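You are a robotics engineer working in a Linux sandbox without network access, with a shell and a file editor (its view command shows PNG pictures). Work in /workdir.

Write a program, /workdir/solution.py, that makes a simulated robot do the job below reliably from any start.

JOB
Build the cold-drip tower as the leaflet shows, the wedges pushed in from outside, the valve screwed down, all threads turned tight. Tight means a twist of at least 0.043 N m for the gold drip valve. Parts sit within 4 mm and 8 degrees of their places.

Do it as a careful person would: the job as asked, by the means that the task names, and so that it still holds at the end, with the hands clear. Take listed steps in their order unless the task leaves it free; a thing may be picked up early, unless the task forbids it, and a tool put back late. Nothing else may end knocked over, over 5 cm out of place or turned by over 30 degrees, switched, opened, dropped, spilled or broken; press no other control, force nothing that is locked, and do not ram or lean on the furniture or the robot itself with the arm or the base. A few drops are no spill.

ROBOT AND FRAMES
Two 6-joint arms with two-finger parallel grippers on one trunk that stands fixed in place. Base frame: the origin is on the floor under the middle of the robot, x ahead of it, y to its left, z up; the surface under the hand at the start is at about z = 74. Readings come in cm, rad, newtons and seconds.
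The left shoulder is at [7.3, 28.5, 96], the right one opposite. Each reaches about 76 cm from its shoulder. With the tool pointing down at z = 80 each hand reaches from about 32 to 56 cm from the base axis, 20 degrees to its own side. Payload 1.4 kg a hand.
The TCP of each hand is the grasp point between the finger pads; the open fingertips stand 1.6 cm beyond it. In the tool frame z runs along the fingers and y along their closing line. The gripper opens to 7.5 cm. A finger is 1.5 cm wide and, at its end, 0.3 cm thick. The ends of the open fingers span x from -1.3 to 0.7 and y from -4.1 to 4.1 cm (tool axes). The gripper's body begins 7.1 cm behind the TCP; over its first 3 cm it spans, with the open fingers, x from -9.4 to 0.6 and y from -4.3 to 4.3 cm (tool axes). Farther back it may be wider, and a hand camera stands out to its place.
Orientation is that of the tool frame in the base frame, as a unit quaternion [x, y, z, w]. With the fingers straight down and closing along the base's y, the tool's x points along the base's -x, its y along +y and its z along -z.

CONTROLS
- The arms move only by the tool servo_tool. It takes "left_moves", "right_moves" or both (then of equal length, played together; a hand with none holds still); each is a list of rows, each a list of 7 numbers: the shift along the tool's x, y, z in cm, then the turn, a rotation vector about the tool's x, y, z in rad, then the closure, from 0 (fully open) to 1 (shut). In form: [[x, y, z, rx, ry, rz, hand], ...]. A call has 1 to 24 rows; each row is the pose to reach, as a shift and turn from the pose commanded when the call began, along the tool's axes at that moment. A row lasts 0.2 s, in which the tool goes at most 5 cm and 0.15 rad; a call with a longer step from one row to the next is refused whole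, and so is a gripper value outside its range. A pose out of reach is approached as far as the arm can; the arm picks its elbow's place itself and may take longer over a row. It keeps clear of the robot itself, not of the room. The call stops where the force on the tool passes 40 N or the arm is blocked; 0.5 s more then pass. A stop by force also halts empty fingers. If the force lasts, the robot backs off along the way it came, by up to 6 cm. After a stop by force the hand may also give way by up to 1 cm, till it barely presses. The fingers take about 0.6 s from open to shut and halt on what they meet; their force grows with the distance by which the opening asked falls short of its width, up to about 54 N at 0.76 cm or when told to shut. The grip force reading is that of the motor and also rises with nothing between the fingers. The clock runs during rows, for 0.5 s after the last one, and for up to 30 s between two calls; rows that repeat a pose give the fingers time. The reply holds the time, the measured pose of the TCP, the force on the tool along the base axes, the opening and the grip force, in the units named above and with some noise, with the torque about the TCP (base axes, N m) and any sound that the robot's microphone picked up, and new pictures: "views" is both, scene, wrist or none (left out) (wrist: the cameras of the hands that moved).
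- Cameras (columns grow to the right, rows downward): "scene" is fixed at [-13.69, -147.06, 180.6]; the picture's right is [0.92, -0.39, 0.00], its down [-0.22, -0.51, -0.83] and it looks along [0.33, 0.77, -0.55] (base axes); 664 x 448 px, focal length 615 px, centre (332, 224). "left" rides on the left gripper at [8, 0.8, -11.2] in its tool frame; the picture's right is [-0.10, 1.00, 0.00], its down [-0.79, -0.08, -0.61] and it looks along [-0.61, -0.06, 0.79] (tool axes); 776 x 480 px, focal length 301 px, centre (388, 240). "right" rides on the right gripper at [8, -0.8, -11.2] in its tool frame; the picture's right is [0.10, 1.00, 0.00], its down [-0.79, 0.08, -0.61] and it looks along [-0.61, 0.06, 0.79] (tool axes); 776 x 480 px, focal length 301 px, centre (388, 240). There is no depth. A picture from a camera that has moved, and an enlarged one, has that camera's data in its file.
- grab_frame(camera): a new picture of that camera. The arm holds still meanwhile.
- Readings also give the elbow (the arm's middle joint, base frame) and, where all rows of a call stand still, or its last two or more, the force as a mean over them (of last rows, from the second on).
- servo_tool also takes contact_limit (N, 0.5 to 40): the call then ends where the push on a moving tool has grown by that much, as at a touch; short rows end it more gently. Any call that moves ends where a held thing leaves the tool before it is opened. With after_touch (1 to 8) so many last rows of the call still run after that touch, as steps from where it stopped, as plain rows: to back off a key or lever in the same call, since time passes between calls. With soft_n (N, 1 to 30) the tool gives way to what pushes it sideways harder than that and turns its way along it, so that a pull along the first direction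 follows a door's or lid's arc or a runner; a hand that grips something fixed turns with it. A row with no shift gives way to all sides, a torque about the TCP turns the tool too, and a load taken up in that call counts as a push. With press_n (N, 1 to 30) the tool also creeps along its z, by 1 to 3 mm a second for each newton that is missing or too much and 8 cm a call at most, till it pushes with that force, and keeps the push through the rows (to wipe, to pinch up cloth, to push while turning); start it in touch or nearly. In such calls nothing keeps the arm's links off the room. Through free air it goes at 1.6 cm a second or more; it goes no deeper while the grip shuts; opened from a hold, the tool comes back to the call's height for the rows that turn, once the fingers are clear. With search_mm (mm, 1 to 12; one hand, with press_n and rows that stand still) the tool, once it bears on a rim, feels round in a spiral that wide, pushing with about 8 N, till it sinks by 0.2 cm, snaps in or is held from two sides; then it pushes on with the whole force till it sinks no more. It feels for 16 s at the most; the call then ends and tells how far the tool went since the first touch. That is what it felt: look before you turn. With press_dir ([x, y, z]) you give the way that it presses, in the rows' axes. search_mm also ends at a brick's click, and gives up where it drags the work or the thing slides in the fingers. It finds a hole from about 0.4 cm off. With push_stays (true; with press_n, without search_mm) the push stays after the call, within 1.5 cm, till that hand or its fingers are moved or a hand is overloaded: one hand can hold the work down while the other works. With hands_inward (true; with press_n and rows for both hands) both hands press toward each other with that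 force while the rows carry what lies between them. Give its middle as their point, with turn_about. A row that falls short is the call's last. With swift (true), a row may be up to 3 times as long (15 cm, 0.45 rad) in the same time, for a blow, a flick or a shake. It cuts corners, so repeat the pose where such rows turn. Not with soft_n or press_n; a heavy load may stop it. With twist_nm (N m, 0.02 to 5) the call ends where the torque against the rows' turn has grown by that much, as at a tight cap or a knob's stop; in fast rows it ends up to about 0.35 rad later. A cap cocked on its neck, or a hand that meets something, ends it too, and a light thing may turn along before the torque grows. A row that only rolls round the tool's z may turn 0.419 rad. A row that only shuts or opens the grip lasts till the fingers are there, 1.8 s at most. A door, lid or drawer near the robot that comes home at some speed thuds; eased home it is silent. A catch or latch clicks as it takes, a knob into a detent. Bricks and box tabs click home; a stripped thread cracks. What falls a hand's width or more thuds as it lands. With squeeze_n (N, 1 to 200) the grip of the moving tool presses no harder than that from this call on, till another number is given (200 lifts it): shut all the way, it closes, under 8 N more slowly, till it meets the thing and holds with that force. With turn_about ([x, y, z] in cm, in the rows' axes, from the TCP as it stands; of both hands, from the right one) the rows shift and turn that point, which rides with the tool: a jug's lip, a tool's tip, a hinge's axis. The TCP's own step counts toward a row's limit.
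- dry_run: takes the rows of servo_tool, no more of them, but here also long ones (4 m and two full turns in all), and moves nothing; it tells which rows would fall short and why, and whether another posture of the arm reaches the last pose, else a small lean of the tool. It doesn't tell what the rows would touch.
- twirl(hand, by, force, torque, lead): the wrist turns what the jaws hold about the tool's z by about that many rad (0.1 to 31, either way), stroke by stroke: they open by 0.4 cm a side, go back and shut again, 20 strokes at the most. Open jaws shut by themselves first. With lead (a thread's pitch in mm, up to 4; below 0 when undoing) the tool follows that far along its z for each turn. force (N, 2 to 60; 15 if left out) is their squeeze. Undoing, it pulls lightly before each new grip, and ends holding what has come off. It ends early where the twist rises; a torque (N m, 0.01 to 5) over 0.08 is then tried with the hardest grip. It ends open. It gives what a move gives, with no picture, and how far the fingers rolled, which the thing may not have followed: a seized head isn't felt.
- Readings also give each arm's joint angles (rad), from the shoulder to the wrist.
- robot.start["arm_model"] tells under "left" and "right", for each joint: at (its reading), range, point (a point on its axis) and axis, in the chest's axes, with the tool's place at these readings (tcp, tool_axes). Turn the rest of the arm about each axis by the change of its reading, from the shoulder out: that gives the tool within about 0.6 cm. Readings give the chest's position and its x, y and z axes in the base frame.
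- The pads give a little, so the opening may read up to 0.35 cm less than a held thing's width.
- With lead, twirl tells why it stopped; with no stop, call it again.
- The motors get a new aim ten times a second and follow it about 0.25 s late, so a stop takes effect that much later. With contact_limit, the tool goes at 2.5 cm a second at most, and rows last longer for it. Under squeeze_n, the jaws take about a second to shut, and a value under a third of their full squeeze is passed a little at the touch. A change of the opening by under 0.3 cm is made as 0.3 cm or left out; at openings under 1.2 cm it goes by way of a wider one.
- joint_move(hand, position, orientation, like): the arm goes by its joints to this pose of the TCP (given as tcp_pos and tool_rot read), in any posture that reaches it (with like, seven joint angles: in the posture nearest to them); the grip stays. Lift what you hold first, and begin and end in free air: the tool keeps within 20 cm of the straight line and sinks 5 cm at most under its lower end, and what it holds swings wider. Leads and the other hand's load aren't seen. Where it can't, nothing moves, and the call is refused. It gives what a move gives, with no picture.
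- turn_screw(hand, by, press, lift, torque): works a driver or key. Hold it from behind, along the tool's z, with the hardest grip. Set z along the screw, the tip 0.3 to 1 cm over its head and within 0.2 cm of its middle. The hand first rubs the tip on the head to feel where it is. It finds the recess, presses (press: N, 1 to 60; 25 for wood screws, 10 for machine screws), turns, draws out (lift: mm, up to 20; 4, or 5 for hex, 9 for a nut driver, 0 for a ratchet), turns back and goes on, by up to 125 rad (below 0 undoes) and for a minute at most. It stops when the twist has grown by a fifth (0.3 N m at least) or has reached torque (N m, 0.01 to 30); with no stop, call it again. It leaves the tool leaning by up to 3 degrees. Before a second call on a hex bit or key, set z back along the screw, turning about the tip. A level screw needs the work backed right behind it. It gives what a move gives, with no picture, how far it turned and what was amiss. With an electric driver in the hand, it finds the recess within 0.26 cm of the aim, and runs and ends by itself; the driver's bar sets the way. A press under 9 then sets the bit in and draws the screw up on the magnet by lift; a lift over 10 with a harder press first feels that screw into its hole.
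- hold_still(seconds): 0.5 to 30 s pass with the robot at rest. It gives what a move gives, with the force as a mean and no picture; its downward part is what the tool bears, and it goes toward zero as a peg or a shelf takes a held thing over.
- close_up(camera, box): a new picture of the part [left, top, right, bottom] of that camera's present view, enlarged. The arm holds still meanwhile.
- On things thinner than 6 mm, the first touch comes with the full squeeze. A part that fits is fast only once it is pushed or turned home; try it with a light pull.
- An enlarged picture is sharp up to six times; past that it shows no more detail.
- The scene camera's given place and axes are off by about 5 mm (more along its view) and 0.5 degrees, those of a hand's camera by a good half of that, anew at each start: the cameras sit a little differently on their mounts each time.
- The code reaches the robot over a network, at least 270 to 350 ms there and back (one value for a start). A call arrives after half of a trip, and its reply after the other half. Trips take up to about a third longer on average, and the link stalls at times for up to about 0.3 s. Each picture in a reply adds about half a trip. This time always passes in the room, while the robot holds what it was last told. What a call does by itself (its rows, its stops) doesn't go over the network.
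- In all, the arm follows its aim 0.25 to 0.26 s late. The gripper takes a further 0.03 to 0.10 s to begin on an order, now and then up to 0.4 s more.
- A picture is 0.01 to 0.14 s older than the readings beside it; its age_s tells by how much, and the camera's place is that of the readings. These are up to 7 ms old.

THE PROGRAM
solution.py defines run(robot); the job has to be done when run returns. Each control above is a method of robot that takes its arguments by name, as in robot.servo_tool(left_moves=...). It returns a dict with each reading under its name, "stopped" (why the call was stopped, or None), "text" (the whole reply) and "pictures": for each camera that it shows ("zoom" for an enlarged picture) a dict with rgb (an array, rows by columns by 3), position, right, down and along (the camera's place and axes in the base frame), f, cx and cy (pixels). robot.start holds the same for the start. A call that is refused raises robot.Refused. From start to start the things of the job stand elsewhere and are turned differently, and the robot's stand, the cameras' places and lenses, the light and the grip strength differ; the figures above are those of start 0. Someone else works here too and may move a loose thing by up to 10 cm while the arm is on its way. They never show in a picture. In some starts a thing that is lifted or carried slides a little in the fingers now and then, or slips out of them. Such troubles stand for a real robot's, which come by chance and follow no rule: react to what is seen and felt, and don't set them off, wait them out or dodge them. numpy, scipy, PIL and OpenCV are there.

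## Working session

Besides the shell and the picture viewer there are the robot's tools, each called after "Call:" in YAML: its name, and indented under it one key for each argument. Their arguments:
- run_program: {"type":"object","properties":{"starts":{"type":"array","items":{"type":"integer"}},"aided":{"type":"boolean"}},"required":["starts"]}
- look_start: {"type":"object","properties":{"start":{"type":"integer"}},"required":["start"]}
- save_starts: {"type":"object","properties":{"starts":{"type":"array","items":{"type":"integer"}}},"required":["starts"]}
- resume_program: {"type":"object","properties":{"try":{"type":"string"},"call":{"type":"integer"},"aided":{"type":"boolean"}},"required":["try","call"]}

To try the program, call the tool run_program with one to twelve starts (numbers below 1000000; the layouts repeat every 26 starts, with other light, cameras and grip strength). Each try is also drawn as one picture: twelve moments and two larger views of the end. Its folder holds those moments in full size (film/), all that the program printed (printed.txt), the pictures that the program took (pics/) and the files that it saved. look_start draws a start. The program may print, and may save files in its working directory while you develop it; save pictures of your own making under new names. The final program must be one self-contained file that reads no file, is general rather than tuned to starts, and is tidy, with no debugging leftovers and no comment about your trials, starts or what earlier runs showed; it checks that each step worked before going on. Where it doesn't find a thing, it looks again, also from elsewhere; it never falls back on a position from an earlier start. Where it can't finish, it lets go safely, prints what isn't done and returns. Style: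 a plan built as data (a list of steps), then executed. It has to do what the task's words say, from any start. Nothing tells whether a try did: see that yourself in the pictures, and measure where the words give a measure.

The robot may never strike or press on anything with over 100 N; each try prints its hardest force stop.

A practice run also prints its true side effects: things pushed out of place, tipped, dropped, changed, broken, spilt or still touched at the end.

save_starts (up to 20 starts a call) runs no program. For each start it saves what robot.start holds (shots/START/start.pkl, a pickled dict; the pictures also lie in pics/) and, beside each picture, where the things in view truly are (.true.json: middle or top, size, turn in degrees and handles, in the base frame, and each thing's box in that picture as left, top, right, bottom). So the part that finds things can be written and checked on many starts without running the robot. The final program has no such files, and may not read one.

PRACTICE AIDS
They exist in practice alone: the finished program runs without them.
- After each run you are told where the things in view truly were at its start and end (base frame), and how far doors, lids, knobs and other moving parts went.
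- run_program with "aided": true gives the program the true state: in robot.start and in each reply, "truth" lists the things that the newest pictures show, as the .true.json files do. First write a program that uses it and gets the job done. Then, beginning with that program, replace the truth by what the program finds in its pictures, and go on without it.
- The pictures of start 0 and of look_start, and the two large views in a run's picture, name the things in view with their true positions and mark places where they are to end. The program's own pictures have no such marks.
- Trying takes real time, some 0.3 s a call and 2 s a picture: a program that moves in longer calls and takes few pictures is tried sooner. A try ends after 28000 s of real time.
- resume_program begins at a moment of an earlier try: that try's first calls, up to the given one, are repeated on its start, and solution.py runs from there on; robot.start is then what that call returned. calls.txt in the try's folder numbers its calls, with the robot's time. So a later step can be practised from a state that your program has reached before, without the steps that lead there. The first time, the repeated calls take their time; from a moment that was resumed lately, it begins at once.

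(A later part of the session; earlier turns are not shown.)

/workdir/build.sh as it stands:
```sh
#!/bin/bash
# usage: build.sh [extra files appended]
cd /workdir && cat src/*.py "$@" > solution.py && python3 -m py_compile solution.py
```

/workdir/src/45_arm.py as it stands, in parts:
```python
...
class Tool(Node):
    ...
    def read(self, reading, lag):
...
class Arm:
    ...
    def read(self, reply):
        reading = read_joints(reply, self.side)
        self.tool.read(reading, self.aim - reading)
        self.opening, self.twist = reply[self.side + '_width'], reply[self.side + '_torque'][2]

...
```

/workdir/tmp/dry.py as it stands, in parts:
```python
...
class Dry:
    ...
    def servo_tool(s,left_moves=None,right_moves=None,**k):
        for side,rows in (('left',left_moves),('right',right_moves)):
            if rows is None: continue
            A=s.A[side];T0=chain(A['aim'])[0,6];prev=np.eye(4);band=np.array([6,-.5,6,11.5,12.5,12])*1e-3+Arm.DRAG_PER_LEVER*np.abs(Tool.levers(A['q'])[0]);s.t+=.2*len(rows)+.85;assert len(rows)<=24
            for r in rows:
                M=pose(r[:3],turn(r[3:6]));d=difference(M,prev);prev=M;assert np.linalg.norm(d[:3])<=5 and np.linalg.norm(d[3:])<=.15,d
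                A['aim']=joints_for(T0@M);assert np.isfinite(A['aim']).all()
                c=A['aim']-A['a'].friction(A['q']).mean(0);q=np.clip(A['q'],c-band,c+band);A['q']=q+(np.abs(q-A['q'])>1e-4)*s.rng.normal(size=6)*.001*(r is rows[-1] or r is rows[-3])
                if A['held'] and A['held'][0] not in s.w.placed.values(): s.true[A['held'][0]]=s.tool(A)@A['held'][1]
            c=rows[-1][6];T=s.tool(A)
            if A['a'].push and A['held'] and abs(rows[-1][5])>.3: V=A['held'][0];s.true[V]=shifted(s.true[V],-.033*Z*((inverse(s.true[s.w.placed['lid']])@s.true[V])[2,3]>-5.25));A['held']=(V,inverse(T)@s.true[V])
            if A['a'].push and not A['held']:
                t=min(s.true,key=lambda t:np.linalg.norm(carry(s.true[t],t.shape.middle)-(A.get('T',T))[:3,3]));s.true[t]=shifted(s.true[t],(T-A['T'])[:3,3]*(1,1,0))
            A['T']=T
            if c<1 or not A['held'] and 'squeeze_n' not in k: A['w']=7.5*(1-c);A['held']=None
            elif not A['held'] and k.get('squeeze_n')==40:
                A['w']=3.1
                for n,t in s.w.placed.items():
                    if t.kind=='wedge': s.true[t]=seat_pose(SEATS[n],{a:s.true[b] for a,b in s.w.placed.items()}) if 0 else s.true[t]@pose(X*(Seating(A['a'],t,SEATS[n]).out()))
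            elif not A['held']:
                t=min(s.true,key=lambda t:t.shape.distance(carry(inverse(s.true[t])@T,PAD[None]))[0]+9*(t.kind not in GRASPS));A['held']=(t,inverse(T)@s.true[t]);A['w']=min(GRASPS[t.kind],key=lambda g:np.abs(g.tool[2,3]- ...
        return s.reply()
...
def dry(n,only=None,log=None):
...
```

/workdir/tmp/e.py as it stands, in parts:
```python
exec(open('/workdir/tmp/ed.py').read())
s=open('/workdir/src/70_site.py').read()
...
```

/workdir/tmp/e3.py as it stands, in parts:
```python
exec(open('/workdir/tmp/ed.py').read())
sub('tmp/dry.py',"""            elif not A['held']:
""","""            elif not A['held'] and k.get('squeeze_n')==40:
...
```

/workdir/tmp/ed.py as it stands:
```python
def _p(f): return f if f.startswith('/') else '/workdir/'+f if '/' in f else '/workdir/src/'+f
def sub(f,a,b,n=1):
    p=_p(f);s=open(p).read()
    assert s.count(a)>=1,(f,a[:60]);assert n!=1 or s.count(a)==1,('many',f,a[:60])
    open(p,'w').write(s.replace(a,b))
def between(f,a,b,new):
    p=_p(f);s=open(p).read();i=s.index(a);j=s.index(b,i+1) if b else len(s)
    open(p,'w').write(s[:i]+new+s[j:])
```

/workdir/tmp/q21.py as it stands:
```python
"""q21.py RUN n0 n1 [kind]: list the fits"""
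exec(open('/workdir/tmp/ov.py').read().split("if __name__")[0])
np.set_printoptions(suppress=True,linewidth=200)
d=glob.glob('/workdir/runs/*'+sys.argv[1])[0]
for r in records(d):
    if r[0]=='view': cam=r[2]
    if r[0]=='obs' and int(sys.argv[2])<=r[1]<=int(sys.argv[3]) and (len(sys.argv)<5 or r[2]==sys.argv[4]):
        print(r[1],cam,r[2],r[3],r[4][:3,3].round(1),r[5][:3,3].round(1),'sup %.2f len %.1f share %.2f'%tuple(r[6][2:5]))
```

```bash
cd /workdir && cp runs/036_start9/w_0185_look-over-the-table_227.7.pkl tmp/W/9.pkl && python3 - <<'E'
exec(open('/workdir/tmp/ed.py').read())
sub('tmp/dry.py',"if A['a'].push and not A['held']:","if (A['a'].push or c==1 and T[2,3]<77 and 'T' in A and abs((T-A['T'])[2,3])<0.5 and np.linalg.norm((T-A['T'])[:2,3])>2.5) and not A['held']:")
E
timeout 570 python3 tmp/dry.py 9 2>&1 | tail -5; grep -hE "TROUBLE|ERROR|DRAG|dragged|PICK" tmp/dry9.txt | cut -c1-120 | head -30
```

```text
9: robot 1692s pics 550 cpu 113s []
   0    0.0 DRAG wedge left [17.88  9.68 74.89] tool z [-0.76 -0.2  -0.62] shift [2.3  3.98 0.  ]
  24   43.7   dragged to [20.2  13.65 74.89] -68.4
  24   43.7 PICK upright left cost 0.42 tilt 25 [46.54 38.34 86.31]
  75  118.9 PICK upright left cost 0.42 tilt 25 [47.9  29.41 86.29]
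 127  198.6 PICK dish left cost 2.4 tilt 15 [ 23.17 -20.5   74.73]
 174  278.4 PICK carafe right cost 2.35 tilt 0 [ 41.01 -31.27  77.1 ]
 224  357.3 PICK collar left cost 2.0 tilt 15 [ 31.57 -11.27  74.98]
 274  442.0 PICK short shelf left cost 5.36 tilt 4 [24.97 27.84 75.76]
 363  547.3 PICK brewing glass right cost 2.45 tilt 20 [ 52.09 -15.92  76.65]
 409  615.8 PICK basket right cost 0.63 tilt 20 [ 55.65 -29.26  76.34]
 465  697.6 PICK spreader right cost 1.8 tilt 30 [43.24 -8.35 75.02]
 514  770.0 PICK long shelf left cost 0.33 tilt 20 [33.93 26.62 75.75]
 571  845.6 PICK wedge left cost 5.25 tilt 0 [28.75 -5.41 74.87]
 638  960.1 PICK wedge left cost 7.09 tilt 28 [20.29 13.77 74.88]
 674 1023.1 PICK wedge right cost 1.46 tilt 38 [ 27.9  -11.92  74.91]
 745 1149.6 PICK blue glass right cost 0.22 tilt 30 [ 35.85 -49.97  77.75]
 789 1217.8 PICK lid right cost 0.68 tilt 30 [ 33.28 -22.96  74.86]
 833 1287.6 PICK valve right cost 0.59 tilt 72 [ 22.76 -43.47  74.82]
```

```bash
cd /workdir && ./build.sh exp/h.py && rm -rf tmp/src_038 && cp -r src tmp/src_038; df -h /workdir | tail -1
```

```text
/dev/vda        252G  4.8G   77G   6% /
```

Call:
run_program:
  starts: [9,35,26,27,28,30,31,32,33,38,39,41]

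```text
start 9: the program ran to its end; ended at 2562 s after 1536 calls; force stops 0; side effects: none; picture: runs/038_start9/film.png
truly, at the start (base frame, cm): walnut tower base middle [31.9, 5.2, 75.0], turned -167.0 degrees; walnut upright middle [46.0, 38.3, 86.3], turned -81.0 degrees; walnut upright middle [47.4, 29.4, 86.3], turned -81.0 degrees; bamboo wedge middle [28.1, -5.3, 74.9], turned 7.0 degrees; short walnut shelf middle [24.5, 27.9, 75.8], turned -98.0 degrees; long walnut shelf middle [33.4, 26.7, 75.8], turned -98.0 degrees; gold drip dish middle [22.5, -20.3, 74.7], turned -19.0 degrees; small glass carafe middle [40.2, -31.1, 77.1], turned -129.0 degrees; white carafe collar middle [30.9, -11.1, 74.9], turned -155.0 degrees; short brewing glass middle [51.3, -15.9, 76.6], turned -56.0 degrees; steel tea basket middle [54.8, -29.2, 76.3], turned 26.0 degrees; white drip spreader middle [42.5, -8.3, 75.0], turned 176.0 degrees; tall blue water glass middle [35.0, -49.7, 77.7], turned -6.0 degrees; round walnut lid middle [32.6, -22.8, 74.8], turned -84.0 degrees; gold drip valve middle [21.9, -43.1, 74.8], turned 178.0 degrees; beech shelf rest middle [29.0, 27.3, 74.6], turned -98.0 degrees
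truly, at the end (base frame, cm): walnut tower base middle [27.2, 5.9, 75.0], turned 156.0 degrees; walnut upright middle [33.8, 3.0, 86.3], turned 156.0 degrees; bamboo wedge middle [20.2, 9.0, 97.1], turned 156.0 degrees; walnut upright middle [20.6, 8.9, 86.3], turned 156.0 degrees; bamboo wedge middle [34.1, 2.9, 97.1], turned -24.0 degrees; short walnut shelf middle [27.2, 5.9, 86.2], turned 156.0 degrees; long walnut shelf middle [27.2, 5.9, 95.6], turned 156.0 degrees; short brewing glass middle [27.2, 6.1, 86.9], turned -95.0 degrees; steel tea basket middle [27.2, 6.2, 88.1], turned -58.0 degrees; white drip spreader middle [27.1, 6.2, 90.8], turned 108.0 degrees; tall blue water glass middle [27.1, 6.0, 97.4], turned 49.0 degrees; round walnut lid middle [27.0, 6.0, 101.3], turned -178.0 degrees; gold drip valve middle [27.1, 6.0, 99.6], turned -161.0 degrees; beech shelf rest middle [28.9, 27.3, 74.6], turned -98.0 degrees; beech valve rest middle [43.6, -39.0, 78.1], turned -90.0 degrees; beech upright rest middle [46.7, 33.8, 75.0], turned -81.0 degrees
basket: the blue glass has been moved

start 35: the program ran to its end; ended at 4156 s after 3145 calls; force stops 0; side effects: none; picture: runs/038_start35/film.png
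truly, at the start (base frame, cm): walnut tower base middle [31.9, 5.2, 75.0], turned -167.0 degrees; walnut upright middle [46.0, 38.3, 86.3], turned -81.0 degrees; bamboo wedge middle [17.3, 9.8, 74.9], turned 111.0 degrees; walnut upright middle [47.4, 29.4, 86.3], turned -81.0 degrees; bamboo wedge middle [28.1, -5.3, 74.9], turned 7.0 degrees; short walnut shelf middle [24.5, 27.9, 75.8], turned -98.0 degrees; long walnut shelf middle [33.4, 26.7, 75.8], turned -98.0 degrees; gold drip dish middle [22.5, -20.3, 74.7], turned -19.0 degrees; small glass carafe middle [40.2, -31.1, 77.1], turned -129.0 degrees; white carafe collar middle [30.9, -11.1, 74.9], turned -155.0 degrees; short brewing glass middle [51.3, -15.9, 76.6], turned -56.0 degrees; steel tea basket middle [54.8, -29.2, 76.3], turned 26.0 degrees; white drip spreader middle [42.5, -8.3, 75.0], turned 176.0 degrees; tall blue water glass middle [35.0, -49.7, 77.7], turned -6.0 degrees; round walnut lid middle [32.6, -22.8, 74.8], turned -84.0 degrees; gold drip valve middle [21.9, -43.1, 74.8], turned 178.0 degrees
truly, at the end (base frame, cm): walnut tower base middle [31.9, 5.1, 75.0], turned -167.0 degrees; walnut upright middle [24.8, 3.6, 86.3], turned -167.0 degrees; bamboo wedge middle [24.2, 3.4, 97.1], turned -168.0 degrees; walnut upright middle [38.9, 6.7, 86.3], turned -167.0 degrees; bamboo wedge middle [39.4, 6.8, 97.1], turned 13.0 degrees; short walnut shelf middle [31.8, 5.2, 86.2], turned -167.0 degrees; long walnut shelf middle [31.8, 5.1, 95.6], turned -167.0 degrees; gold drip dish middle [31.8, 5.2, 76.2], turned -141.0 degrees; small glass carafe middle [31.8, 5.2, 79.0], turned 34.0 degrees; white carafe collar middle [31.8, 5.2, 82.1], turned 98.0 degrees; short brewing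 glass middle [31.8, 5.1, 86.9], turned -58.0 degrees; steel tea basket middle [31.8, 5.1, 88.1], turned 40.0 degrees; white drip spreader middle [31.8, 5.0, 90.8], turned 115.0 degrees; tall blue water glass middle [32.0, 4.5, 98.5], turned -163.0 degrees; round walnut lid middle [32.6, -22.8, 74.8], turned -84.0 degrees; gold drip valve middle [21.9, -43.1, 74.8], turned 178.0 degrees
blue glass: the right arm was stopped: stopped in row 10 (right hand): the held thing left the tool; the commanded pose is now the measured one
blue glass: the blue glass is not to be seen
blue glass: the blue glass is not to be seen
blue glass: the blue glass is not to be seen
blue glass: the blue glass is not to be seen
blue glass: the blue glass is not to be seen
blue glass: the blue glass is not to be seen
Not done: blue glass, lid, valve, screw the valve down, see to the first wedge, see to the second wedge

start 26: the program ran to its end; ended at 2357 s after 1495 calls; force stops 0; side effects: none; picture: runs/038_start26/film.png
truly, at the start (base frame, cm): walnut tower base middle [41.1, -10.5, 75.0], turned -86.0 degrees; walnut upright middle [51.2, 18.8, 86.3], turned -83.0 degrees; bamboo wedge middle [30.2, 1.9, 74.9], turned -21.0 degrees; walnut upright middle [52.2, 9.9, 86.3], turned -83.0 degrees; bamboo wedge middle [28.6, -9.2, 74.9], turned -147.0 degrees; short walnut shelf middle [29.6, 19.9, 75.8], turned -99.0 degrees; long walnut shelf middle [38.5, 18.5, 75.8], turned -99.0 degrees; gold drip dish middle [27.1, -26.9, 74.7], turned -69.0 degrees; small glass carafe middle [58.2, -38.7, 77.1], turned 125.0 degrees; white carafe collar middle [43.8, -56.0, 74.9], turned -94.0 degrees; short brewing glass middle [58.2, -18.3, 76.6], turned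 128.0 degrees; steel tea basket middle [23.1, -36.3, 76.3], turned -24.0 degrees; white drip spreader middle [47.8, -38.4, 75.0], turned -154.0 degrees; tall blue water glass middle [47.4, -28.7, 77.7], turned -14.0 degrees; round walnut lid middle [26.1, -46.2, 74.8], turned -21.0 degrees; gold drip valve middle [38.3, -31.4, 74.8], turned -129.0 degrees
truly, at the end (base frame, cm): walnut tower base middle [33.7, -10.8, 75.0], turned 10.0 degrees; walnut upright middle [26.6, -11.9, 86.3], turned -171.0 degrees; bamboo wedge middle [26.1, -12.0, 97.1], turned -172.0 degrees; walnut upright middle [40.8, -9.6, 86.3], turned -171.0 degrees; bamboo wedge middle [41.3, -9.5, 97.1], turned 10.0 degrees; short walnut shelf middle [33.7, -10.7, 86.2], turned -171.0 degrees; long walnut shelf middle [33.7, -10.7, 95.6], turned -171.0 degrees; gold drip dish middle [33.6, -10.8, 76.2], turned 165.0 degrees; small glass carafe middle [33.6, -10.9, 79.0], turned -134.0 degrees; white carafe collar middle [33.7, -10.9, 82.1], turned 143.0 degrees; short brewing glass middle [33.6, -10.7, 86.9], turned 123.0 degrees; steel tea basket middle [33.6, -10.7, 88.1], turned -150.0 degrees; white drip spreader middle [33.6, -10.7, 90.8], turned -130.0 degrees; tall blue water glass middle [33.6, -10.7, 97.4], turned -99.0 degrees; round walnut lid middle [33.7, -10.7, 101.3], turned -1.0 degrees; gold drip valve middle [33.6, -10.7, 99.6], turned 62.0 degrees
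collar: the lid has been moved
second wedge: the valve has been moved

start 27: the program ran to its end; ended at 2263 s after 1425 calls; force stops 0; side effects: none; picture: runs/038_start27/film.png
truly, at the start (base frame, cm): walnut tower base middle [32.1, -15.5, 75.0], turned -179.0 degrees; walnut upright middle [59.0, 23.0, 86.3], turned -83.0 degrees; bamboo wedge middle [29.9, -27.2, 74.9], turned 36.0 degrees; walnut upright middle [60.1, 14.1, 86.3], turned -83.0 degrees; bamboo wedge middle [37.7, -42.6, 74.9], turned -123.0 degrees; short walnut shelf middle [28.5, 24.4, 75.6], turned -97.0 degrees; long walnut shelf middle [29.4, 1.0, 74.6], turned 161.0 degrees; gold drip dish middle [37.9, -33.1, 74.7], turned -64.0 degrees; small glass carafe middle [23.7, -46.7, 77.1], turned 171.0 degrees; white carafe collar middle [28.5, -58.1, 74.9], turned -112.0 degrees; short brewing glass middle [50.7, -21.6, 76.6], turned -37.0 degrees; steel tea basket middle [55.9, -33.4, 76.3], turned 91.0 degrees; white drip spreader middle [56.6, -43.3, 75.0], turned 107.0 degrees; tall blue water glass middle [51.3, 1.0, 77.7], turned 73.0 degrees; round walnut lid middle [47.7, -32.1, 74.8], turned 99.0 degrees; gold drip valve middle [40.5, -55.1, 74.8], turned -11.0 degrees
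truly, at the end (base frame, cm): walnut tower base middle [32.2, -15.6, 75.0], turned -179.0 degrees; walnut upright middle [24.9, -15.7, 86.3], turned -179.0 degrees; bamboo wedge middle [39.8, -15.4, 97.1], turned 2.0 degrees; walnut upright middle [39.3, -15.4, 86.3], turned -179.0 degrees; bamboo wedge middle [24.5, -15.7, 97.1], turned -179.0 degrees; short walnut shelf middle [32.1, -15.5, 86.2], turned -179.0 degrees; long walnut shelf middle [32.1, -15.5, 95.6], turned 1.0 degrees; short brewing glass middle [32.1, -15.5, 86.9], turned -51.0 degrees; steel tea basket middle [32.1, -15.4, 88.1], turned 151.0 degrees; white drip spreader middle [32.1, -15.3, 90.8], turned 80.0 degrees; tall blue water glass middle [32.0, -15.5, 97.4], turned -68.0 degrees; round walnut lid middle [32.1, -15.5, 101.3], turned -56.0 degrees; gold drip valve middle [32.0, -15.5, 99.6], turned 35.0 degrees; beech valve rest middle [48.6, -49.0, 78.1], turned -90.0 degrees; beech shelf rest middle [32.8, 17.4, 74.6], turned -118.0 degrees
carafe: the carafe does not sit in its place
basket: the wedge has been moved
spreader: the spreader is not where it was

start 28: the program ran to its end; ended at 1789 s after 1122 calls; force stops 0; side effects: none; picture: runs/038_start28/film.png
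truly, at the start (base frame, cm): walnut tower base middle [44.8, -5.4, 75.0], turned 23.0 degrees; walnut upright middle [58.3, 18.5, 86.3], turned -91.0 degrees; bamboo wedge middle [52.1, -32.8, 74.9], turned 133.0 degrees; walnut upright middle [58.2, 9.5, 86.3], turned -91.0 degrees; bamboo wedge middle [49.9, -17.9, 74.9], turned 27.0 degrees; short walnut shelf middle [27.8, -4.4, 74.6], turned 88.0 degrees; long walnut shelf middle [36.3, 27.9, 75.3], turned -111.0 degrees; gold drip dish middle [30.0, -26.1, 74.7], turned -76.0 degrees; small glass carafe middle [51.4, -54.5, 77.1], turned -5.0 degrees; white carafe collar middle [29.7, -42.9, 74.9], turned 146.0 degrees; short brewing glass middle [39.2, -23.5, 76.6], turned -161.0 degrees; steel tea basket middle [38.4, -39.0, 76.3], turned -90.0 degrees; white drip spreader middle [49.3, -40.7, 75.0], turned 99.0 degrees; tall blue water glass middle [59.7, -23.8, 77.7], turned 91.0 degrees; round walnut lid middle [60.2, -50.4, 74.8], turned 98.0 degrees; gold drip valve middle [62.6, -42.6, 75.3], turned -171.0 degrees
truly, at the end (base frame, cm): walnut tower base middle [44.8, -5.3, 75.0], turned 23.0 degrees; walnut upright middle [38.2, -8.0, 86.3], turned -157.0 degrees; bamboo wedge middle [37.6, -8.2, 97.1], turned -157.0 degrees; walnut upright middle [51.4, -2.5, 86.3], turned -158.0 degrees; bamboo wedge middle [51.9, -2.3, 97.1], turned 23.0 degrees; short walnut shelf middle [44.8, -5.3, 86.2], turned 23.0 degrees; long walnut shelf middle [44.8, -5.2, 95.6], turned -158.0 degrees; gold drip dish middle [44.9, -5.3, 76.2], turned -39.0 degrees; small glass carafe middle [44.8, -5.4, 79.0], turned 65.0 degrees; white carafe collar middle [44.7, -5.4, 82.1], turned -163.0 degrees; short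 brewing glass middle [44.7, -5.2, 86.9], turned -153.0 degrees; steel tea basket middle [44.8, -5.2, 88.1], turned 8.0 degrees; white drip spreader middle [44.8, -5.2, 90.8], turned -165.0 degrees; tall blue water glass middle [44.7, -5.2, 97.4], turned 1.0 degrees; round walnut lid middle [44.8, -5.2, 101.3], turned 27.0 degrees; gold drip valve middle [44.7, -5.2, 99.6], turned 110.0 degrees

start 30: the program ran to its end; ended at 3026 s after 2413 calls; force stops 0; side effects: none; picture: runs/038_start30/film.png
truly, at the start (base frame, cm): walnut tower base middle [53.6, -1.3, 75.0], turned 90.0 degrees; walnut upright middle [56.8, 31.2, 86.3], turned -60.0 degrees; bamboo wedge middle [36.3, 18.1, 74.9], turned 166.0 degrees; walnut upright middle [61.2, 23.3, 86.3], turned -60.0 degrees; bamboo wedge middle [39.1, -12.2, 74.9], turned -45.0 degrees; short walnut shelf middle [32.3, 35.7, 75.7], turned 87.0 degrees; long walnut shelf middle [45.2, 33.0, 75.5], turned -101.0 degrees; gold drip dish middle [41.8, 6.0, 74.7], turned -103.0 degrees; small glass carafe middle [28.6, -28.4, 77.1], turned 96.0 degrees; white carafe collar middle [59.0, -46.9, 74.9], turned -91.0 degrees; short brewing glass middle [36.8, -30.7, 76.6], turned -122.0 degrees; steel tea basket middle [57.6, -16.4, 76.3], turned -175.0 degrees; white drip spreader middle [29.3, -12.9, 75.0], turned 11.0 degrees; tall blue water glass middle [48.9, -21.3, 77.7], turned 24.0 degrees; round walnut lid middle [30.0, 0.7, 74.8], turned -25.0 degrees; gold drip valve middle [42.4, -48.7, 74.8], turned 116.0 degrees
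truly, at the end (base frame, cm): walnut tower base middle [42.5, -6.0, 75.0], turned 30.0 degrees; walnut upright middle [36.2, -9.6, 86.3], turned -150.0 degrees; bamboo wedge middle [36.3, 18.1, 74.9], turned 166.0 degrees; walnut upright middle [48.7, -2.4, 86.3], turned -150.0 degrees; bamboo wedge middle [56.8, -32.9, 74.9], turned 26.0 degrees; short walnut shelf middle [32.3, 35.7, 75.7], turned 87.0 degrees; long walnut shelf middle [45.2, 33.0, 75.5], turned -101.0 degrees; gold drip dish middle [42.3, -6.0, 76.2], turned 45.0 degrees; small glass carafe middle [52.3, -28.3, 76.5], turned 70.0 degrees; white carafe collar middle [59.0, -46.9, 74.9], turned -91.0 degrees; short brewing glass middle [36.8, -30.7, 76.6], turned -122.0 degrees; steel tea basket middle [57.6, -16.4, 76.3], turned -175.0 degrees; white drip spreader middle [29.3, -12.9, 75.0], turned 11.0 degrees; tall blue water glass middle [49.3, -21.3, 77.7], turned 29.0 degrees; round walnut lid middle [30.0, 0.7, 74.8], turned -25.0 degrees; gold drip valve middle [42.4, -48.7, 74.8], turned 116.0 degrees
set the base: the wedge has been moved
carafe: the right arm was stopped: stopped in row 9 (right hand): the held thing left the tool; the commanded pose is now the measured one
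carafe: the carafe is not to be seen
carafe: the carafe is not to be seen
carafe: the right arm was stopped: stopped in row 10 (right hand): the held thing left the tool; the commanded pose is now the measured one
carafe: the carafe is not to be seen
carafe: the carafe is not to be seen
carafe: the carafe is not where it was
Not done: carafe, collar, short shelf, brewing glass, basket, spreader, long shelf, first wedge, press the first wedge home, second wedge, press the second wedge home, blue glass, lid, valve, screw the valve down, see to the first wedge, see to the second wedge

start 31: the program ran to its end; ended at 2078 s after 1313 calls; force stops 0; side effects: none; picture: runs/038_start31/film.png
truly, at the start (base frame, cm): walnut tower base middle [47.6, -22.0, 75.0], turned -90.0 degrees; walnut upright middle [64.2, 14.0, 86.3], turned -114.0 degrees; bamboo wedge middle [58.0, -21.1, 74.9], turned -76.0 degrees; walnut upright middle [60.5, 5.7, 86.3], turned -114.0 degrees; bamboo wedge middle [38.4, -7.6, 74.9], turned -75.0 degrees; short walnut shelf middle [33.5, 7.5, 75.8], turned -93.0 degrees; long walnut shelf middle [43.4, 28.3, 74.6], turned 22.0 degrees; gold drip dish middle [38.9, -40.1, 74.7], turned 146.0 degrees; small glass carafe middle [34.4, -54.8, 77.1], turned 46.0 degrees; white carafe collar middle [42.4, -52.7, 74.9], turned -163.0 degrees; short brewing glass middle [26.2, -34.6, 76.6], turned 105.0 degrees; steel tea basket middle [32.4, -20.4, 76.3], turned -152.0 degrees; white drip spreader middle [61.4, -30.9, 75.0], turned -115.0 degrees; tall blue water glass middle [47.5, -72.5, 77.7], turned 76.0 degrees; round walnut lid middle [52.6, -39.8, 74.8], turned 21.0 degrees; gold drip valve middle [65.5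, -54.7, 74.8], turned -16.0 degrees
truly, at the end (base frame, cm): walnut tower base middle [34.0, -9.2, 75.0], turned 0.0 degrees; walnut upright middle [41.2, -9.3, 86.3], turned 180.0 degrees; bamboo wedge middle [41.6, -9.3, 97.1], turned 0.0 degrees; walnut upright middle [26.8, -9.2, 86.3], turned 180.0 degrees; bamboo wedge middle [26.1, -9.2, 97.1], turned -180.0 degrees; short walnut shelf middle [34.0, -9.2, 86.2], turned -180.0 degrees; long walnut shelf middle [34.0, -9.3, 95.6], turned 0.0 degrees; gold drip dish middle [34.1, -9.3, 76.2], turned 163.0 degrees; small glass carafe middle [34.1, -9.2, 79.0], turned -92.0 degrees; white carafe collar middle [34.1, -9.1, 82.1], turned -132.0 degrees; short brewing glass middle [33.9, -9.3, 86.9], turned -179.0 degrees; steel tea basket middle [33.9, -9.3, 88.1], turned 117.0 degrees; white drip spreader middle [33.9, -9.4, 90.8], turned -103.0 degrees; tall blue water glass middle [34.0, -9.4, 97.4], turned 31.0 degrees; round walnut lid middle [34.0, -9.4, 101.3], turned -99.0 degrees; gold drip valve middle [34.0, -9.4, 99.6], turned -110.0 degrees
dish: the right arm was stopped: stopped in row 9 (right hand): the held thing left the tool; the commanded pose is now the measured one
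valve: the right arm was stopped: stopped in row 9 (right hand): the held thing left the tool; the commanded pose is now the measured one

start 32: the program ran to its end; ended at 2366 s after 1488 calls; force stops 0; side effects: none; picture: runs/038_start32/film.png
truly, at the start (base frame, cm): walnut tower base middle [65.4, 11.7, 75.0], turned -88.0 degrees; walnut upright middle [58.2, 40.6, 86.3], turned -93.0 degrees; bamboo wedge middle [43.6, -13.1, 74.9], turned -64.0 degrees; walnut upright middle [57.8, 31.6, 86.3], turned -93.0 degrees; bamboo wedge middle [55.9, 17.4, 74.9], turned -88.0 degrees; short walnut shelf middle [35.9, 43.3, 75.2], turned 80.0 degrees; long walnut shelf middle [38.1, 12.5, 74.6], turned 64.0 degrees; gold drip dish middle [35.7, -3.4, 74.7], turned 171.0 degrees; small glass carafe middle [38.4, -22.3, 77.1], turned -42.0 degrees; white carafe collar middle [48.4, -23.6, 74.9], turned 173.0 degrees; short brewing glass middle [52.1, 0.3, 76.6], turned -86.0 degrees; steel tea basket middle [50.9, -32.7, 76.3], turned -78.0 degrees; white drip spreader middle [52.0, -14.7, 75.0], turned 130.0 degrees; tall blue water glass middle [68.2, -29.4, 77.7], turned 103.0 degrees; round walnut lid middle [69.2, -20.1, 74.8], turned -60.0 degrees; gold drip valve middle [49.9, -44.4, 74.8], turned -145.0 degrees
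truly, at the end (base frame, cm): walnut tower base middle [37.0, -3.1, 75.0], turned -90.0 degrees; walnut upright middle [37.0, 4.1, 86.3], turned -90.0 degrees; bamboo wedge middle [37.0, 4.7, 97.1], turned 91.0 degrees; walnut upright middle [37.0, -10.3, 86.3], turned -90.0 degrees; bamboo wedge middle [37.0, -10.7, 97.1], turned -90.0 degrees; short walnut shelf middle [37.0, -3.1, 86.2], turned -90.0 degrees; long walnut shelf middle [37.0, -3.1, 95.6], turned 90.0 degrees; gold drip dish middle [37.0, -3.1, 76.2], turned 140.0 degrees; small glass carafe middle [37.0, -3.1, 79.0], turned 31.0 degrees; white carafe collar middle [37.1, -3.1, 82.1], turned 158.0 degrees; short brewing glass middle [36.9, -3.0, 86.9], turned -131.0 degrees; steel tea basket middle [36.8, -3.0, 88.1], turned 15.0 degrees; white drip spreader middle [36.7, -3.1, 90.8], turned 176.0 degrees; tall blue water glass middle [36.9, -3.1, 97.4], turned 28.0 degrees; round walnut lid middle [36.9, -3.1, 101.3], turned -150.0 degrees; gold drip valve middle [36.9, -3.1, 99.6], turned 74.0 degrees
set the base: the carafe has been moved

start 33: the program ran to its end; ended at 2615 s after 1696 calls; force stops 0; side effects: none; picture: runs/038_start33/film.png
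truly, at the start (base frame, cm): walnut tower base middle [47.2, -14.8, 75.0], turned -93.0 degrees; walnut upright middle [62.3, 27.0, 86.3], turned -62.0 degrees; bamboo wedge middle [32.6, -14.8, 74.9], turned 115.0 degrees; walnut upright middle [66.5, 19.0, 86.3], turned -62.0 degrees; bamboo wedge middle [57.5, -15.5, 74.9], turned -165.0 degrees; short walnut shelf middle [33.3, 4.2, 75.5], turned 99.0 degrees; long walnut shelf middle [33.1, 30.7, 74.6], turned 101.0 degrees; gold drip dish middle [55.5, 1.5, 74.7], turned 173.0 degrees; small glass carafe middle [28.8, -44.0, 77.1], turned -19.0 degrees; white carafe collar middle [29.3, -31.8, 74.9], turned 30.0 degrees; short brewing glass middle [50.6, -38.5, 76.6], turned 159.0 degrees; steel tea basket middle [60.4, -32.3, 76.3], turned 47.0 degrees; white drip spreader middle [39.4, -57.7, 75.0], turned -109.0 degrees; tall blue water glass middle [29.1, -22.8, 77.7], turned 50.0 degrees; round walnut lid middle [38.9, -38.5, 74.8], turned -51.0 degrees; gold drip valve middle [28.1, -52.5, 74.8], turned -163.0 degrees
truly, at the end (base frame, cm): walnut tower base middle [40.1, -11.9, 75.0], turned -140.0 degrees; walnut upright middle [34.6, -16.5, 86.3], turned -140.0 degrees; bamboo wedge middle [46.0, -7.0, 97.1], turned 38.0 degrees; walnut upright middle [45.6, -7.3, 86.3], turned -141.0 degrees; bamboo wedge middle [34.2, -16.8, 97.1], turned -140.0 degrees; short walnut shelf middle [40.1, -11.9, 86.2], turned 40.0 degrees; long walnut shelf middle [40.1, -11.9, 95.6], turned 40.0 degrees; gold drip dish middle [40.0, -12.0, 76.2], turned 154.0 degrees; short brewing glass middle [40.0, -12.0, 86.9], turned -162.0 degrees; steel tea basket middle [40.0, -12.1, 88.1], turned 133.0 degrees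; white drip spreader middle [40.1, -12.1, 90.8], turned -60.0 degrees; tall blue water glass middle [40.0, -11.9, 97.4], turned 170.0 degrees; round walnut lid middle [40.1, -11.9, 101.3], turned 99.0 degrees; gold drip valve middle [40.0, -11.9, 99.6], turned -71.0 degrees; beech valve rest middle [53.6, -49.0, 78.1], turned -90.0 degrees
second upright: the brewing glass has been moved
collar: the valve has been moved
basket: the lid has been moved
spreader: the spreader is not where it was

start 38: the program ran to its end; ended at 2531 s after 1582 calls; force stops 0; side effects: none; picture: runs/038_start38/film.png
truly, at the start (base frame, cm): walnut tower base middle [48.4, 14.8, 75.0], turned -87.0 degrees; walnut upright middle [70.3, 53.7, 86.3], turned -107.0 degrees; bamboo wedge middle [52.2, 36.5, 74.9], turned -134.0 degrees; walnut upright middle [67.6, 45.1, 86.3], turned -107.0 degrees; bamboo wedge middle [37.9, 15.1, 74.9], turned -33.0 degrees; short walnut shelf middle [26.2, 41.3, 75.5], turned 100.0 degrees; long walnut shelf middle [37.3, 44.9, 75.8], turned -93.0 degrees; gold drip dish middle [30.6, 5.7, 74.7], turned 77.0 degrees; small glass carafe middle [34.4, 26.3, 77.1], turned -137.0 degrees; white carafe collar middle [39.4, -17.5, 74.9], turned 145.0 degrees; short brewing glass middle [27.4, 16.2, 76.6], turned -141.0 degrees; steel tea basket middle [50.7, -4.9, 76.3], turned -110.0 degrees; white drip spreader middle [60.4, 1.7, 75.0], turned 173.0 degrees; tall blue water glass middle [27.8, -26.3, 77.7], turned 174.0 degrees; round walnut lid middle [29.7, -14.7, 74.8], turned 135.0 degrees; gold drip valve middle [37.0, -1.1, 74.8], turned 58.0 degrees
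truly, at the end (base frame, cm): walnut tower base middle [33.4, -9.3, 75.0], turned -1.0 degrees; walnut upright middle [40.6, -9.3, 86.3], turned 179.0 degrees; bamboo wedge middle [25.7, -9.2, 97.1], turned 178.0 degrees; walnut upright middle [26.2, -9.2, 86.3], turned 179.0 degrees; bamboo wedge middle [41.0, -9.3, 97.1], turned 0.0 degrees; short walnut shelf middle [33.3, -9.3, 86.2], turned -1.0 degrees; long walnut shelf middle [33.3, -9.3, 95.6], turned 179.0 degrees; gold drip dish middle [33.2, -9.2, 76.2], turned -146.0 degrees; small glass carafe middle [33.2, -9.1, 79.0], turned 134.0 degrees; white carafe collar middle [33.2, -9.2, 82.1], turned 89.0 degrees; short brewing glass middle [33.3, -9.4, 86.9], turned 143.0 degrees; steel tea basket middle [33.4, -9.4, 88.1], turned -97.0 degrees; white drip spreader middle [33.4, -9.4, 90.8], turned 126.0 degrees; tall blue water glass middle [33.2, -9.3, 97.4], turned 39.0 degrees; round walnut lid middle [33.3, -9.2, 101.3], turned 36.0 degrees; gold drip valve middle [33.2, -9.3, 99.6], turned 116.0 degrees
collar: the left arm was stopped: stopped in row 10 (left hand): the held thing left the tool; the commanded pose is now the measured one
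short shelf: the brewing glass has been moved
short shelf: the fingers do not get to the short shelf
short shelf: the fingers do not get to the short shelf

start 39: the program ran to its end; ended at 2191 s after 1305 calls; force stops 0; side effects: none; picture: runs/038_start39/film.png
truly, at the start (base frame, cm): walnut tower base middle [33.7, -12.0, 75.0], turned -9.0 degrees; walnut upright middle [59.1, 23.2, 86.3], turned -129.0 degrees; bamboo wedge middle [26.1, -1.1, 74.9], turned 16.0 degrees; walnut upright middle [53.5, 16.2, 86.3], turned -129.0 degrees; bamboo wedge middle [49.4, -11.3, 74.9], turned 151.0 degrees; short walnut shelf middle [29.7, 17.7, 75.8], turned -104.0 degrees; long walnut shelf middle [41.0, 12.0, 75.8], turned -105.0 degrees; gold drip dish middle [50.8, -42.9, 74.7], turned 90.0 degrees; small glass carafe middle [28.9, -41.4, 77.1], turned -71.0 degrees; white carafe collar middle [35.6, -52.9, 74.9], turned -97.0 degrees; short brewing glass middle [25.0, -25.6, 76.6], turned 28.0 degrees; steel tea basket middle [39.7, -44.3, 76.3], turned -90.0 degrees; white drip spreader middle [59.0, -54.7, 75.0], turned -127.0 degrees; tall blue water glass middle [48.5, -33.6, 77.7], turned 11.0 degrees; round walnut lid middle [32.8, -65.2, 74.8], turned 73.0 degrees; gold drip valve middle [53.3, -18.2, 74.8], turned 123.0 degrees
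truly, at the end (base frame, cm): walnut tower base middle [33.7, -11.9, 75.0], turned -9.0 degrees; walnut upright middle [40.8, -13.0, 86.3], turned 170.0 degrees; bamboo wedge middle [41.3, -13.2, 97.1], turned -10.0 degrees; walnut upright middle [26.6, -10.6, 86.3], turned 170.0 degrees; bamboo wedge middle [26.2, -10.6, 97.1], turned 170.0 degrees; short walnut shelf middle [33.7, -11.9, 86.2], turned 170.0 degrees; long walnut shelf middle [33.7, -11.8, 95.6], turned 170.0 degrees; white carafe collar middle [33.6, -12.0, 82.1], turned 104.0 degrees; short brewing glass middle [33.6, -12.0, 86.9], turned -72.0 degrees; steel tea basket middle [33.7, -12.0, 88.1], turned -45.0 degrees; white drip spreader middle [33.6, -12.0, 90.8], turned -21.0 degrees; tall blue water glass middle [33.6, -11.8, 97.4], turned -50.0 degrees; round walnut lid middle [33.5, -11.9, 101.3], turned 116.0 degrees; gold drip valve middle [33.6, -11.8, 99.6], turned 176.0 degrees; beech valve rest middle [48.6, -54.0, 78.1], turned -90.0 degrees; beech pourer rest middle [38.6, 76.5, 75.1], turned -90.0 degrees
lid: the lid is not where it was

start 41: the program ran to its end; ended at 1970 s after 1206 calls; force stops 0; side effects: none; picture: runs/038_start41/film.png
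truly, at the start (base frame, cm): walnut tower base middle [45.2, 3.7, 75.0], turned -175.0 degrees; walnut upright middle [61.2, 44.7, 86.3], turned -69.0 degrees; bamboo wedge middle [44.6, -17.5, 74.9], turned 179.0 degrees; walnut upright middle [64.4, 36.3, 86.3], turned -69.0 degrees; bamboo wedge middle [29.5, 9.2, 74.9], turned 14.0 degrees; short walnut shelf middle [29.8, 39.1, 75.5], turned -95.0 degrees; long walnut shelf middle [37.8, 30.7, 75.8], turned -95.0 degrees; gold drip dish middle [46.9, -40.4, 74.7], turned -139.0 degrees; small glass carafe middle [31.1, -33.5, 77.1], turned 14.0 degrees; white carafe collar middle [26.5, -25.7, 74.9], turned 71.0 degrees; short brewing glass middle [34.9, -22.8, 76.6], turned -124.0 degrees; steel tea basket middle [54.2, -12.9, 76.3], turned -130.0 degrees; white drip spreader middle [68.2, -34.4, 75.0], turned 35.0 degrees; tall blue water glass middle [46.9, 19.5, 77.7], turned -153.0 degrees; round walnut lid middle [33.9, -12.9, 74.8], turned -178.0 degrees; gold drip valve middle [40.8, -38.9, 74.8], turned -108.0 degrees
truly, at the end (base frame, cm): walnut tower base middle [40.3, 8.0, 75.0], turned -105.0 degrees; walnut upright middle [39.3, 6.5, 87.8], turned -104.0 degrees; bamboo wedge middle [39.6, 7.7, 98.6], turned -104.0 degrees; walnut upright middle [42.8, 20.4, 85.9], turned -104.0 degrees; bamboo wedge middle [43.5, 24.2, 74.9], turned -108.0 degrees; short walnut shelf middle [41.0, 13.4, 86.8], turned -104.0 degrees; long walnut shelf middle [41.5, 14.7, 96.1], turned 76.0 degrees; gold drip dish middle [40.2, 8.1, 76.3], turned 131.0 degrees; small glass carafe middle [40.3, 8.3, 79.1], turned -79.0 degrees; white carafe collar middle [40.3, 8.5, 82.2], turned 150.0 degrees; short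 brewing glass middle [41.0, 13.7, 87.5], turned -46.0 degrees; steel tea basket middle [41.2, 13.9, 88.7], turned -69.0 degrees; white drip spreader middle [41.3, 14.3, 91.3], turned 35.0 degrees; tall blue water glass middle [47.7, 19.7, 77.9], turned -156.0 degrees; round walnut lid middle [33.9, -12.9, 74.8], turned -178.0 degrees; gold drip valve middle [40.8, -38.9, 74.8], turned -107.0 degrees
collar: the brewing glass has been moved
second wedge: the wedge does not sit in its place
second wedge: the blue glass has been moved
second wedge: the wedge is not to be seen in its place
second wedge: no hand can bring the wedge to its place
second wedge: no hand can bring the wedge to its place
second wedge: no hand can bring the wedge to its place
second wedge: no hand can bring the wedge to its place
Not done: second wedge, press the second wedge home, blue glass, lid, valve, screw the valve down, see to the first wedge, see to the second wedge
```

```bash
cd /workdir; sed -n '/STEP first wedge/,$p' runs/038_start41/log.txt | cut -c1-175 | head -64
```

```text
 763 1240.2 STEP first wedge
 763 1240.2 PICK wedge right cost 1.25 tilt 30 [ 45.02 -17.52  74.86]
 773 1277.6   steer r tool z6.37 [-1.1 -0.8 -0.5] [-8  0 -6] x0.3 F [-6.5, -0.3, 1.1] w 3.08 r:upr100 r:sho93 r:sta97 r:dis- r:upr- r:val80 r:lid96 r:wed87 r:wed88
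 775 1281.3   steer r tool z4.01 [-2.4 -0.  -1.2] [ 1  8 -4] x1.0 F [-6.0, -1.4, 2.6] w 3.08  r:wed86
 777 1284.6   steer r tool z2.09 [-3.3 -2.1 -1. ] [ 0  8 -1] x2.1 F [-4.6, -0.9, 3.1] w 3.08  r:wed82
 779 1287.9   steer r tool z1.92 [1.4 0.9 0.6] [ 13 -12   2] x0.9 F [-5.1, -1.2, 1.0] w 3.08  r:wed91
 782 1293.8   held [ -2.41  -0.11   0.92 -10.69  -7.5   -0.1 ] w 1.54
 782 1293.8 PLACE first wedge
 794 1314.5   cams [[31.0, -22.0, 110.0], [8.0, 13.0, 106.0]]
 797 1319.8   steer r wedge z23.58 [ 1.3 -0.6 -0.9] [ 1  2 -2] x0.4 F [4.9, 3.8, 3.3] w 1.54 :lon99 l:upr87 l:wed83 r:lon94 r:upr88 r:wed81 l:lon92 l:upr91 l:wed79
 800 1323.9   steer r wedge z22.71 [0.7 0.1 0.1] [ 2  6 -9] x0.3 F [4.2, 3.9, 3.0] w 1.54  r:lon86 r:upr89 r:wed82 l:lon90 l:upr90 l:wed77
 803 1327.7   steer r wedge z22.21 [0.2 0.2 0.7] [ 8 -5 -5] x1.0 F [-0.7, 0.5, 2.2] w 1.54  r:lon80 r:upr77 r:wed84 l:lon89 l:upr89 l:wed63
 806 1331.4   steer r wedge z22.24 [-0.4 -0.7  0.4] [ 7 -7  5] x0.6 F [-0.5, 0.4, 1.6] w 1.54  r:lon94 r:upr86 r:wed82 l:lon86 l:upr89 l:wed64
 809 1335.2   steer r wedge z22.20 [-0.2 -0.2  0.8] [-14  -3  -4] x1.1 F [-0.6, 0.7, 1.7] w 1.54  r:lon87 r:upr79 r:wed80 l:lon84 l:upr89 l:wed57
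 812 1339.0   steer r wedge z22.15 [-0.2  0.5  1.3] [ 4 -2  5] x0.9 F [-5.9, -5.0, -3.7] w 1.54  r:lon84 r:upr86 r:wed85 l:lon81 l:upr88 l:wed74
 816 1344.7   check [ 3.7 10.   0.9  8.9  4.6 11. ] :wed86 l:lon98 l:upr91 l:wed88
 817 1347.5 SNAP first wedge cpu 124
 817 1347.5 STEP press the first wedge home
 827 1369.8   steer l tool z29.12 [2.7 0.7 0.5] [11 -8  8] x0.5 F [-0.9, -1.7, 3.1] w 6.61 l:sho80 l:bas- l:upr85 l:upr87 l:bas66 l:sta94 l:rac92 l:wed90 l:wed96
 829 1373.3   steer l tool z26.66 [-0.9 -0.9  0.8] [-5 -2  3] x0.4 F [-0.6, -0.3, 2.3] w 6.61  l:wed95
 831 1376.7   steer l tool z24.72 [0.4 1.1 1.3] [ 3 -9  5] x0.8 F [0.0, -2.0, 2.9] w 6.61  l:wed92
 835 1384.1   check [ -0.    0.2   0.8  -5.9 -14.3  13.4]  l:lon98 l:upr89 l:wed87
 836 1386.3 SNAP press the first wedge home cpu 125
 836 1386.3 STEP second wedge
 836 1386.3 PICK wedge left cost 4.58 tilt 45 [29.75  9.23 74.88]
 844 1402.7   steer l tool z6.28 [ 1.9 -2.6 -1.6] [ -2 -10   7] x0.5 F [0.5, 2.1, 3.3] w 3.53 l:sho81 l:upr98 l:upr85 l:dis69 l:sta83 l:lid86 l:val- l:wed80 l:wed82
 846 1406.5   steer l tool z4.18 [ 1.2  0.6 -0.4] [ 1 -1  2] x0.5 F [-3.2, 3.5, 2.4] w 3.53  l:wed82
 848 1409.9   steer l tool z2.65 [ 1.3 -0.5 -0.6] [-2 -4  2] x0.8 F [-2.8, 4.0, 3.9] w 3.53  l:wed88
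 851 1415.9   held [ 0.46  0.28  0.84 -5.78 -3.1   3.1 ] w 1.9
 851 1415.9 PLACE second wedge
 864 1440.1   cams [[29.0, 18.0, 106.0], [32.0, -9.0, 118.0]]
 867 1445.7   steer l wedge z23.72 [-0.8  2.7 -2.5] [6 7 3] x0.8 F [5.6, -4.4, 3.8] w 1.9 on100 r:upr79 r:wed72 l:lon97 l:upr88 l:wed86 r:lon100 r:upr79 r:wed66
 870 1449.5   steer l wedge z22.72 [-0.7  1.2 -0. ] [0 0 3] x0.5 F [-0.5, -0.5, 3.2] w 1.9  l:lon96 l:upr87 l:wed83 r:lon99 r:upr80 r:wed82
 873 1453.2   steer l wedge z22.20 [-0.9  0.9  0.6] [  3 -16  -5] x1.5 F [-0.6, 0.1, 1.6] w 1.9  l:lon95 l:upr89 l:wed85 r:lon99 r:upr77 r:wed90
 876 1456.8   steer l wedge z22.54 [-0.9  0.8 -2.8] [ 5 -7 -3] x3.9 F [4.8, -2.5, 1.1] w 1.9  l:lon96 l:upr90 l:wed84 r:lon100 r:upr80 r:wed91
 879 1460.7   steer l wedge z22.31 [-1.   0.7 -0.5] [ -1 -12  -1] x1.5 F [0.5, -0.1, 2.5] w 1.9  l:lon95 l:upr87 l:wed76 r:lon99 r:upr75 r:wed90
 882 1464.5   steer l wedge z22.31 [-1.   0.6 -0.5] [ -1 -13  -1] x1.5 F [-0.9, -0.2, 0.5] w 1.9  l:lon95 l:upr87 l:wed75 r:lon100 r:upr75 r:wed92
 885 1468.3   steer l wedge z22.31 [-1.   0.6 -0.5] [ -2 -13   0] x1.5 F [-1.2, -1.0, 0.6] w 1.9  l:lon96 l:upr87 l:wed80 r:lon99 r:upr78 r:wed88
 888 1472.2   steer l wedge z22.31 [-1.   0.6 -0.5] [ -2 -12   0] x1.5 F [-1.6, -0.8, 1.0] w 1.9  l:lon95 l:upr88 l:wed81 r:lon99 r:upr75 r:wed87
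 891 1476.1   steer l wedge z22.49 [-2.3 -3.4 -2.4] [ 6  2 -2] x3.4 F [6.7, -2.7, 2.6] w 1.9  l:lon72 l:upr88 l:wed76 r:lon100 r:upr77 r:wed78
 894 1479.8   steer l wedge z22.25 [0.7 3.1 0.1] [-1  2 12] x3.2 F [-0.6, 1.3, 2.8] w 1.9  l:lon94 l:upr91 l:wed75 r:lon99 r:upr71 r:wed67
 897 1483.7   steer l wedge z22.22 [-1.1 -3.2  0.4] [ 21 -10  12] x3.2 F [-0.2, 1.2, 0.3] w 1.9  l:lon90 l:upr92 l:wed77 r:lon98 r:upr72 r:wed74
 900 1487.7   steer l wedge z22.20 [-1.1 -3.1  0.5] [ 23 -11  15] x3.1 F [-2.0, 0.8, 1.4] w 1.9  l:lon89 l:upr94 l:wed75 r:lon99 r:upr75 r:wed77
 903 1491.8   steer l wedge z22.24 [-0.8 -3.3  0.4] [12  0 -4] x3.2 F [1.2, 0.9, 0.8] w 1.9  l:lon92 l:upr92 l:wed83 r:lon60 r:upr70 r:wed77
 906 1495.8   steer l wedge z22.31 [ 5.2 15.2  3.4] [-12 -12  14] x6.1 F [-0.6, -1.5, -5.6] w 1.9  l:lon61 l:upr11! l:upr94 l:wed87 r:lon95 r:upr76 r:wed50
 909 1499.8   steer l wedge z22.19 [ 5.7 16.4  6.9] [  5 -19  15] x6.6 F [6.7, -6.5, -0.5] w 1.9  l:lon67 l:upr11! l:upr96 l:wed86 r:lon96 r:upr76 r:wed50
 912 1504.1   steer l wedge z22.22 [ 5.5 16.   3.8] [ -1 -36  19] x6.4 F [5.2, -5.2, -0.1] w 1.9  l:lon65 l:upr24! l:upr93 l:wed71 r:lon95 r:upr33! r:upr66 r:wed64
 915 1508.1   steer l wedge z22.15 [ 5.  15.1 -0.2] [ 12 -10  27] x7.7 F [5.4, -5.7, 2.1] w 1.9  l:lon66 l:upr6! l:upr95 l:wed83 r:lon96 r:upr76 r:wed57
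 918 1512.1   steer l wedge z22.12 [ 5.1 15.   0.2] [ 4 -6 39] x7.6 F [4.3, -5.2, 2.5] w 1.9  l:lon63 l:upr14! l:upr96 l:wed82 r:lon97 r:upr73 r:wed49! r:wed68
 921 1516.2   steer l wedge z22.12 [ 4.8 14.5  0.4] [ 7 -3 36] x7.4 F [3.9, -4.8, 1.7] w 1.9  l:lon55 l:upr26! l:upr95 l:wed78 r:lon97 r:upr74 r:wed55
 924 1520.3   steer l wedge z22.11 [ 4.1 14.4  0.5] [ 6 -2 38] x7.6 F [4.4, -4.7, 0.0] w 1.9  l:lon55 l:upr11! l:upr97 l:wed80 r:lon98 r:upr71 r:wed60
 927 1524.2   steer l wedge z22.12 [ 4.2 13.9  0.5] [ 6 -1 33] x7.2 F [3.6, -5.5, -0.3] w 1.9  l:lon59 l:upr27! l:upr95 l:wed82 r:lon97 r:upr78 r:wed41! r:wed56!
 930 1528.3   steer l wedge z22.09 [ 3.5 14.   0.7] [ 8 -1 33] x7.5 F [-0.7, -3.4, -4.6] w 1.9  l:lon58 l:upr10! l:upr94 l:wed85 r:lon96 r:upr75 r:wed76
 933 1532.7   steer l wedge z22.09 [-0.9 -2.5  0.6] [23 -4 19] x2.5 F [0.6, -0.3, -2.5] w 1.93  l:lon90 l:upr92 l:wed73 r:lon92 r:upr73 r:wed77
 936 1536.4   steer l wedge z22.07 [-1.  -2.6  0.4] [29 -4 23] x2.6 F [0.5, -1.2, -4.1] w 1.93  l:lon80 l:upr93 l:wed81 r:lon92 r:upr73 r:wed77
 939 1540.4   steer l wedge z22.06 [-1.  -2.6  0.4] [32 -4 26] x2.6 F [-0.7, -0.3, -3.6] w 1.93  l:lon76 l:upr95 l:wed75 r:lon90 r:upr73 r:wed68
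 943 1546.3 TROUBLE the wedge does not sit in its place
 943 1546.3   check [ -6.5 -21.4   1.2  31.1  -6.   32.7] :wed84 r:lon51 r:upr75 r:wed90
 947 1559.0 PICK wedge left cost 5.17 tilt 20 [43.28 17.71 96.94]
 954 1569.2   steer l tool z29.52 [-0.8  1.1  0.1] [-3  2  2] x0.2 F [2.0, 1.6, 3.3] w 3.53 lon62 l:sho66 l:upr86 l:upr87 l:bas65 l:rac100 l:sta90 l:wed82 l:wed85
 956 1572.8   steer l tool z26.94 [ 0.2  1.1 -0.4] [ 4 -3  3] x0.5 F [0.0, -0.2, 3.2] w 3.53  l:wed77
 958 1576.3   steer l tool z24.79 [-0.1  0.6  0.4] [2 5 2] x0.4 F [0.8, -0.8, 4.1] w 3.53  l:wed91
 963 1587.1   held [  0.09   1.04  -0.82 -30.4   11.17  45.98] w 1.96
 963 1587.1 PLACE second wedge
```

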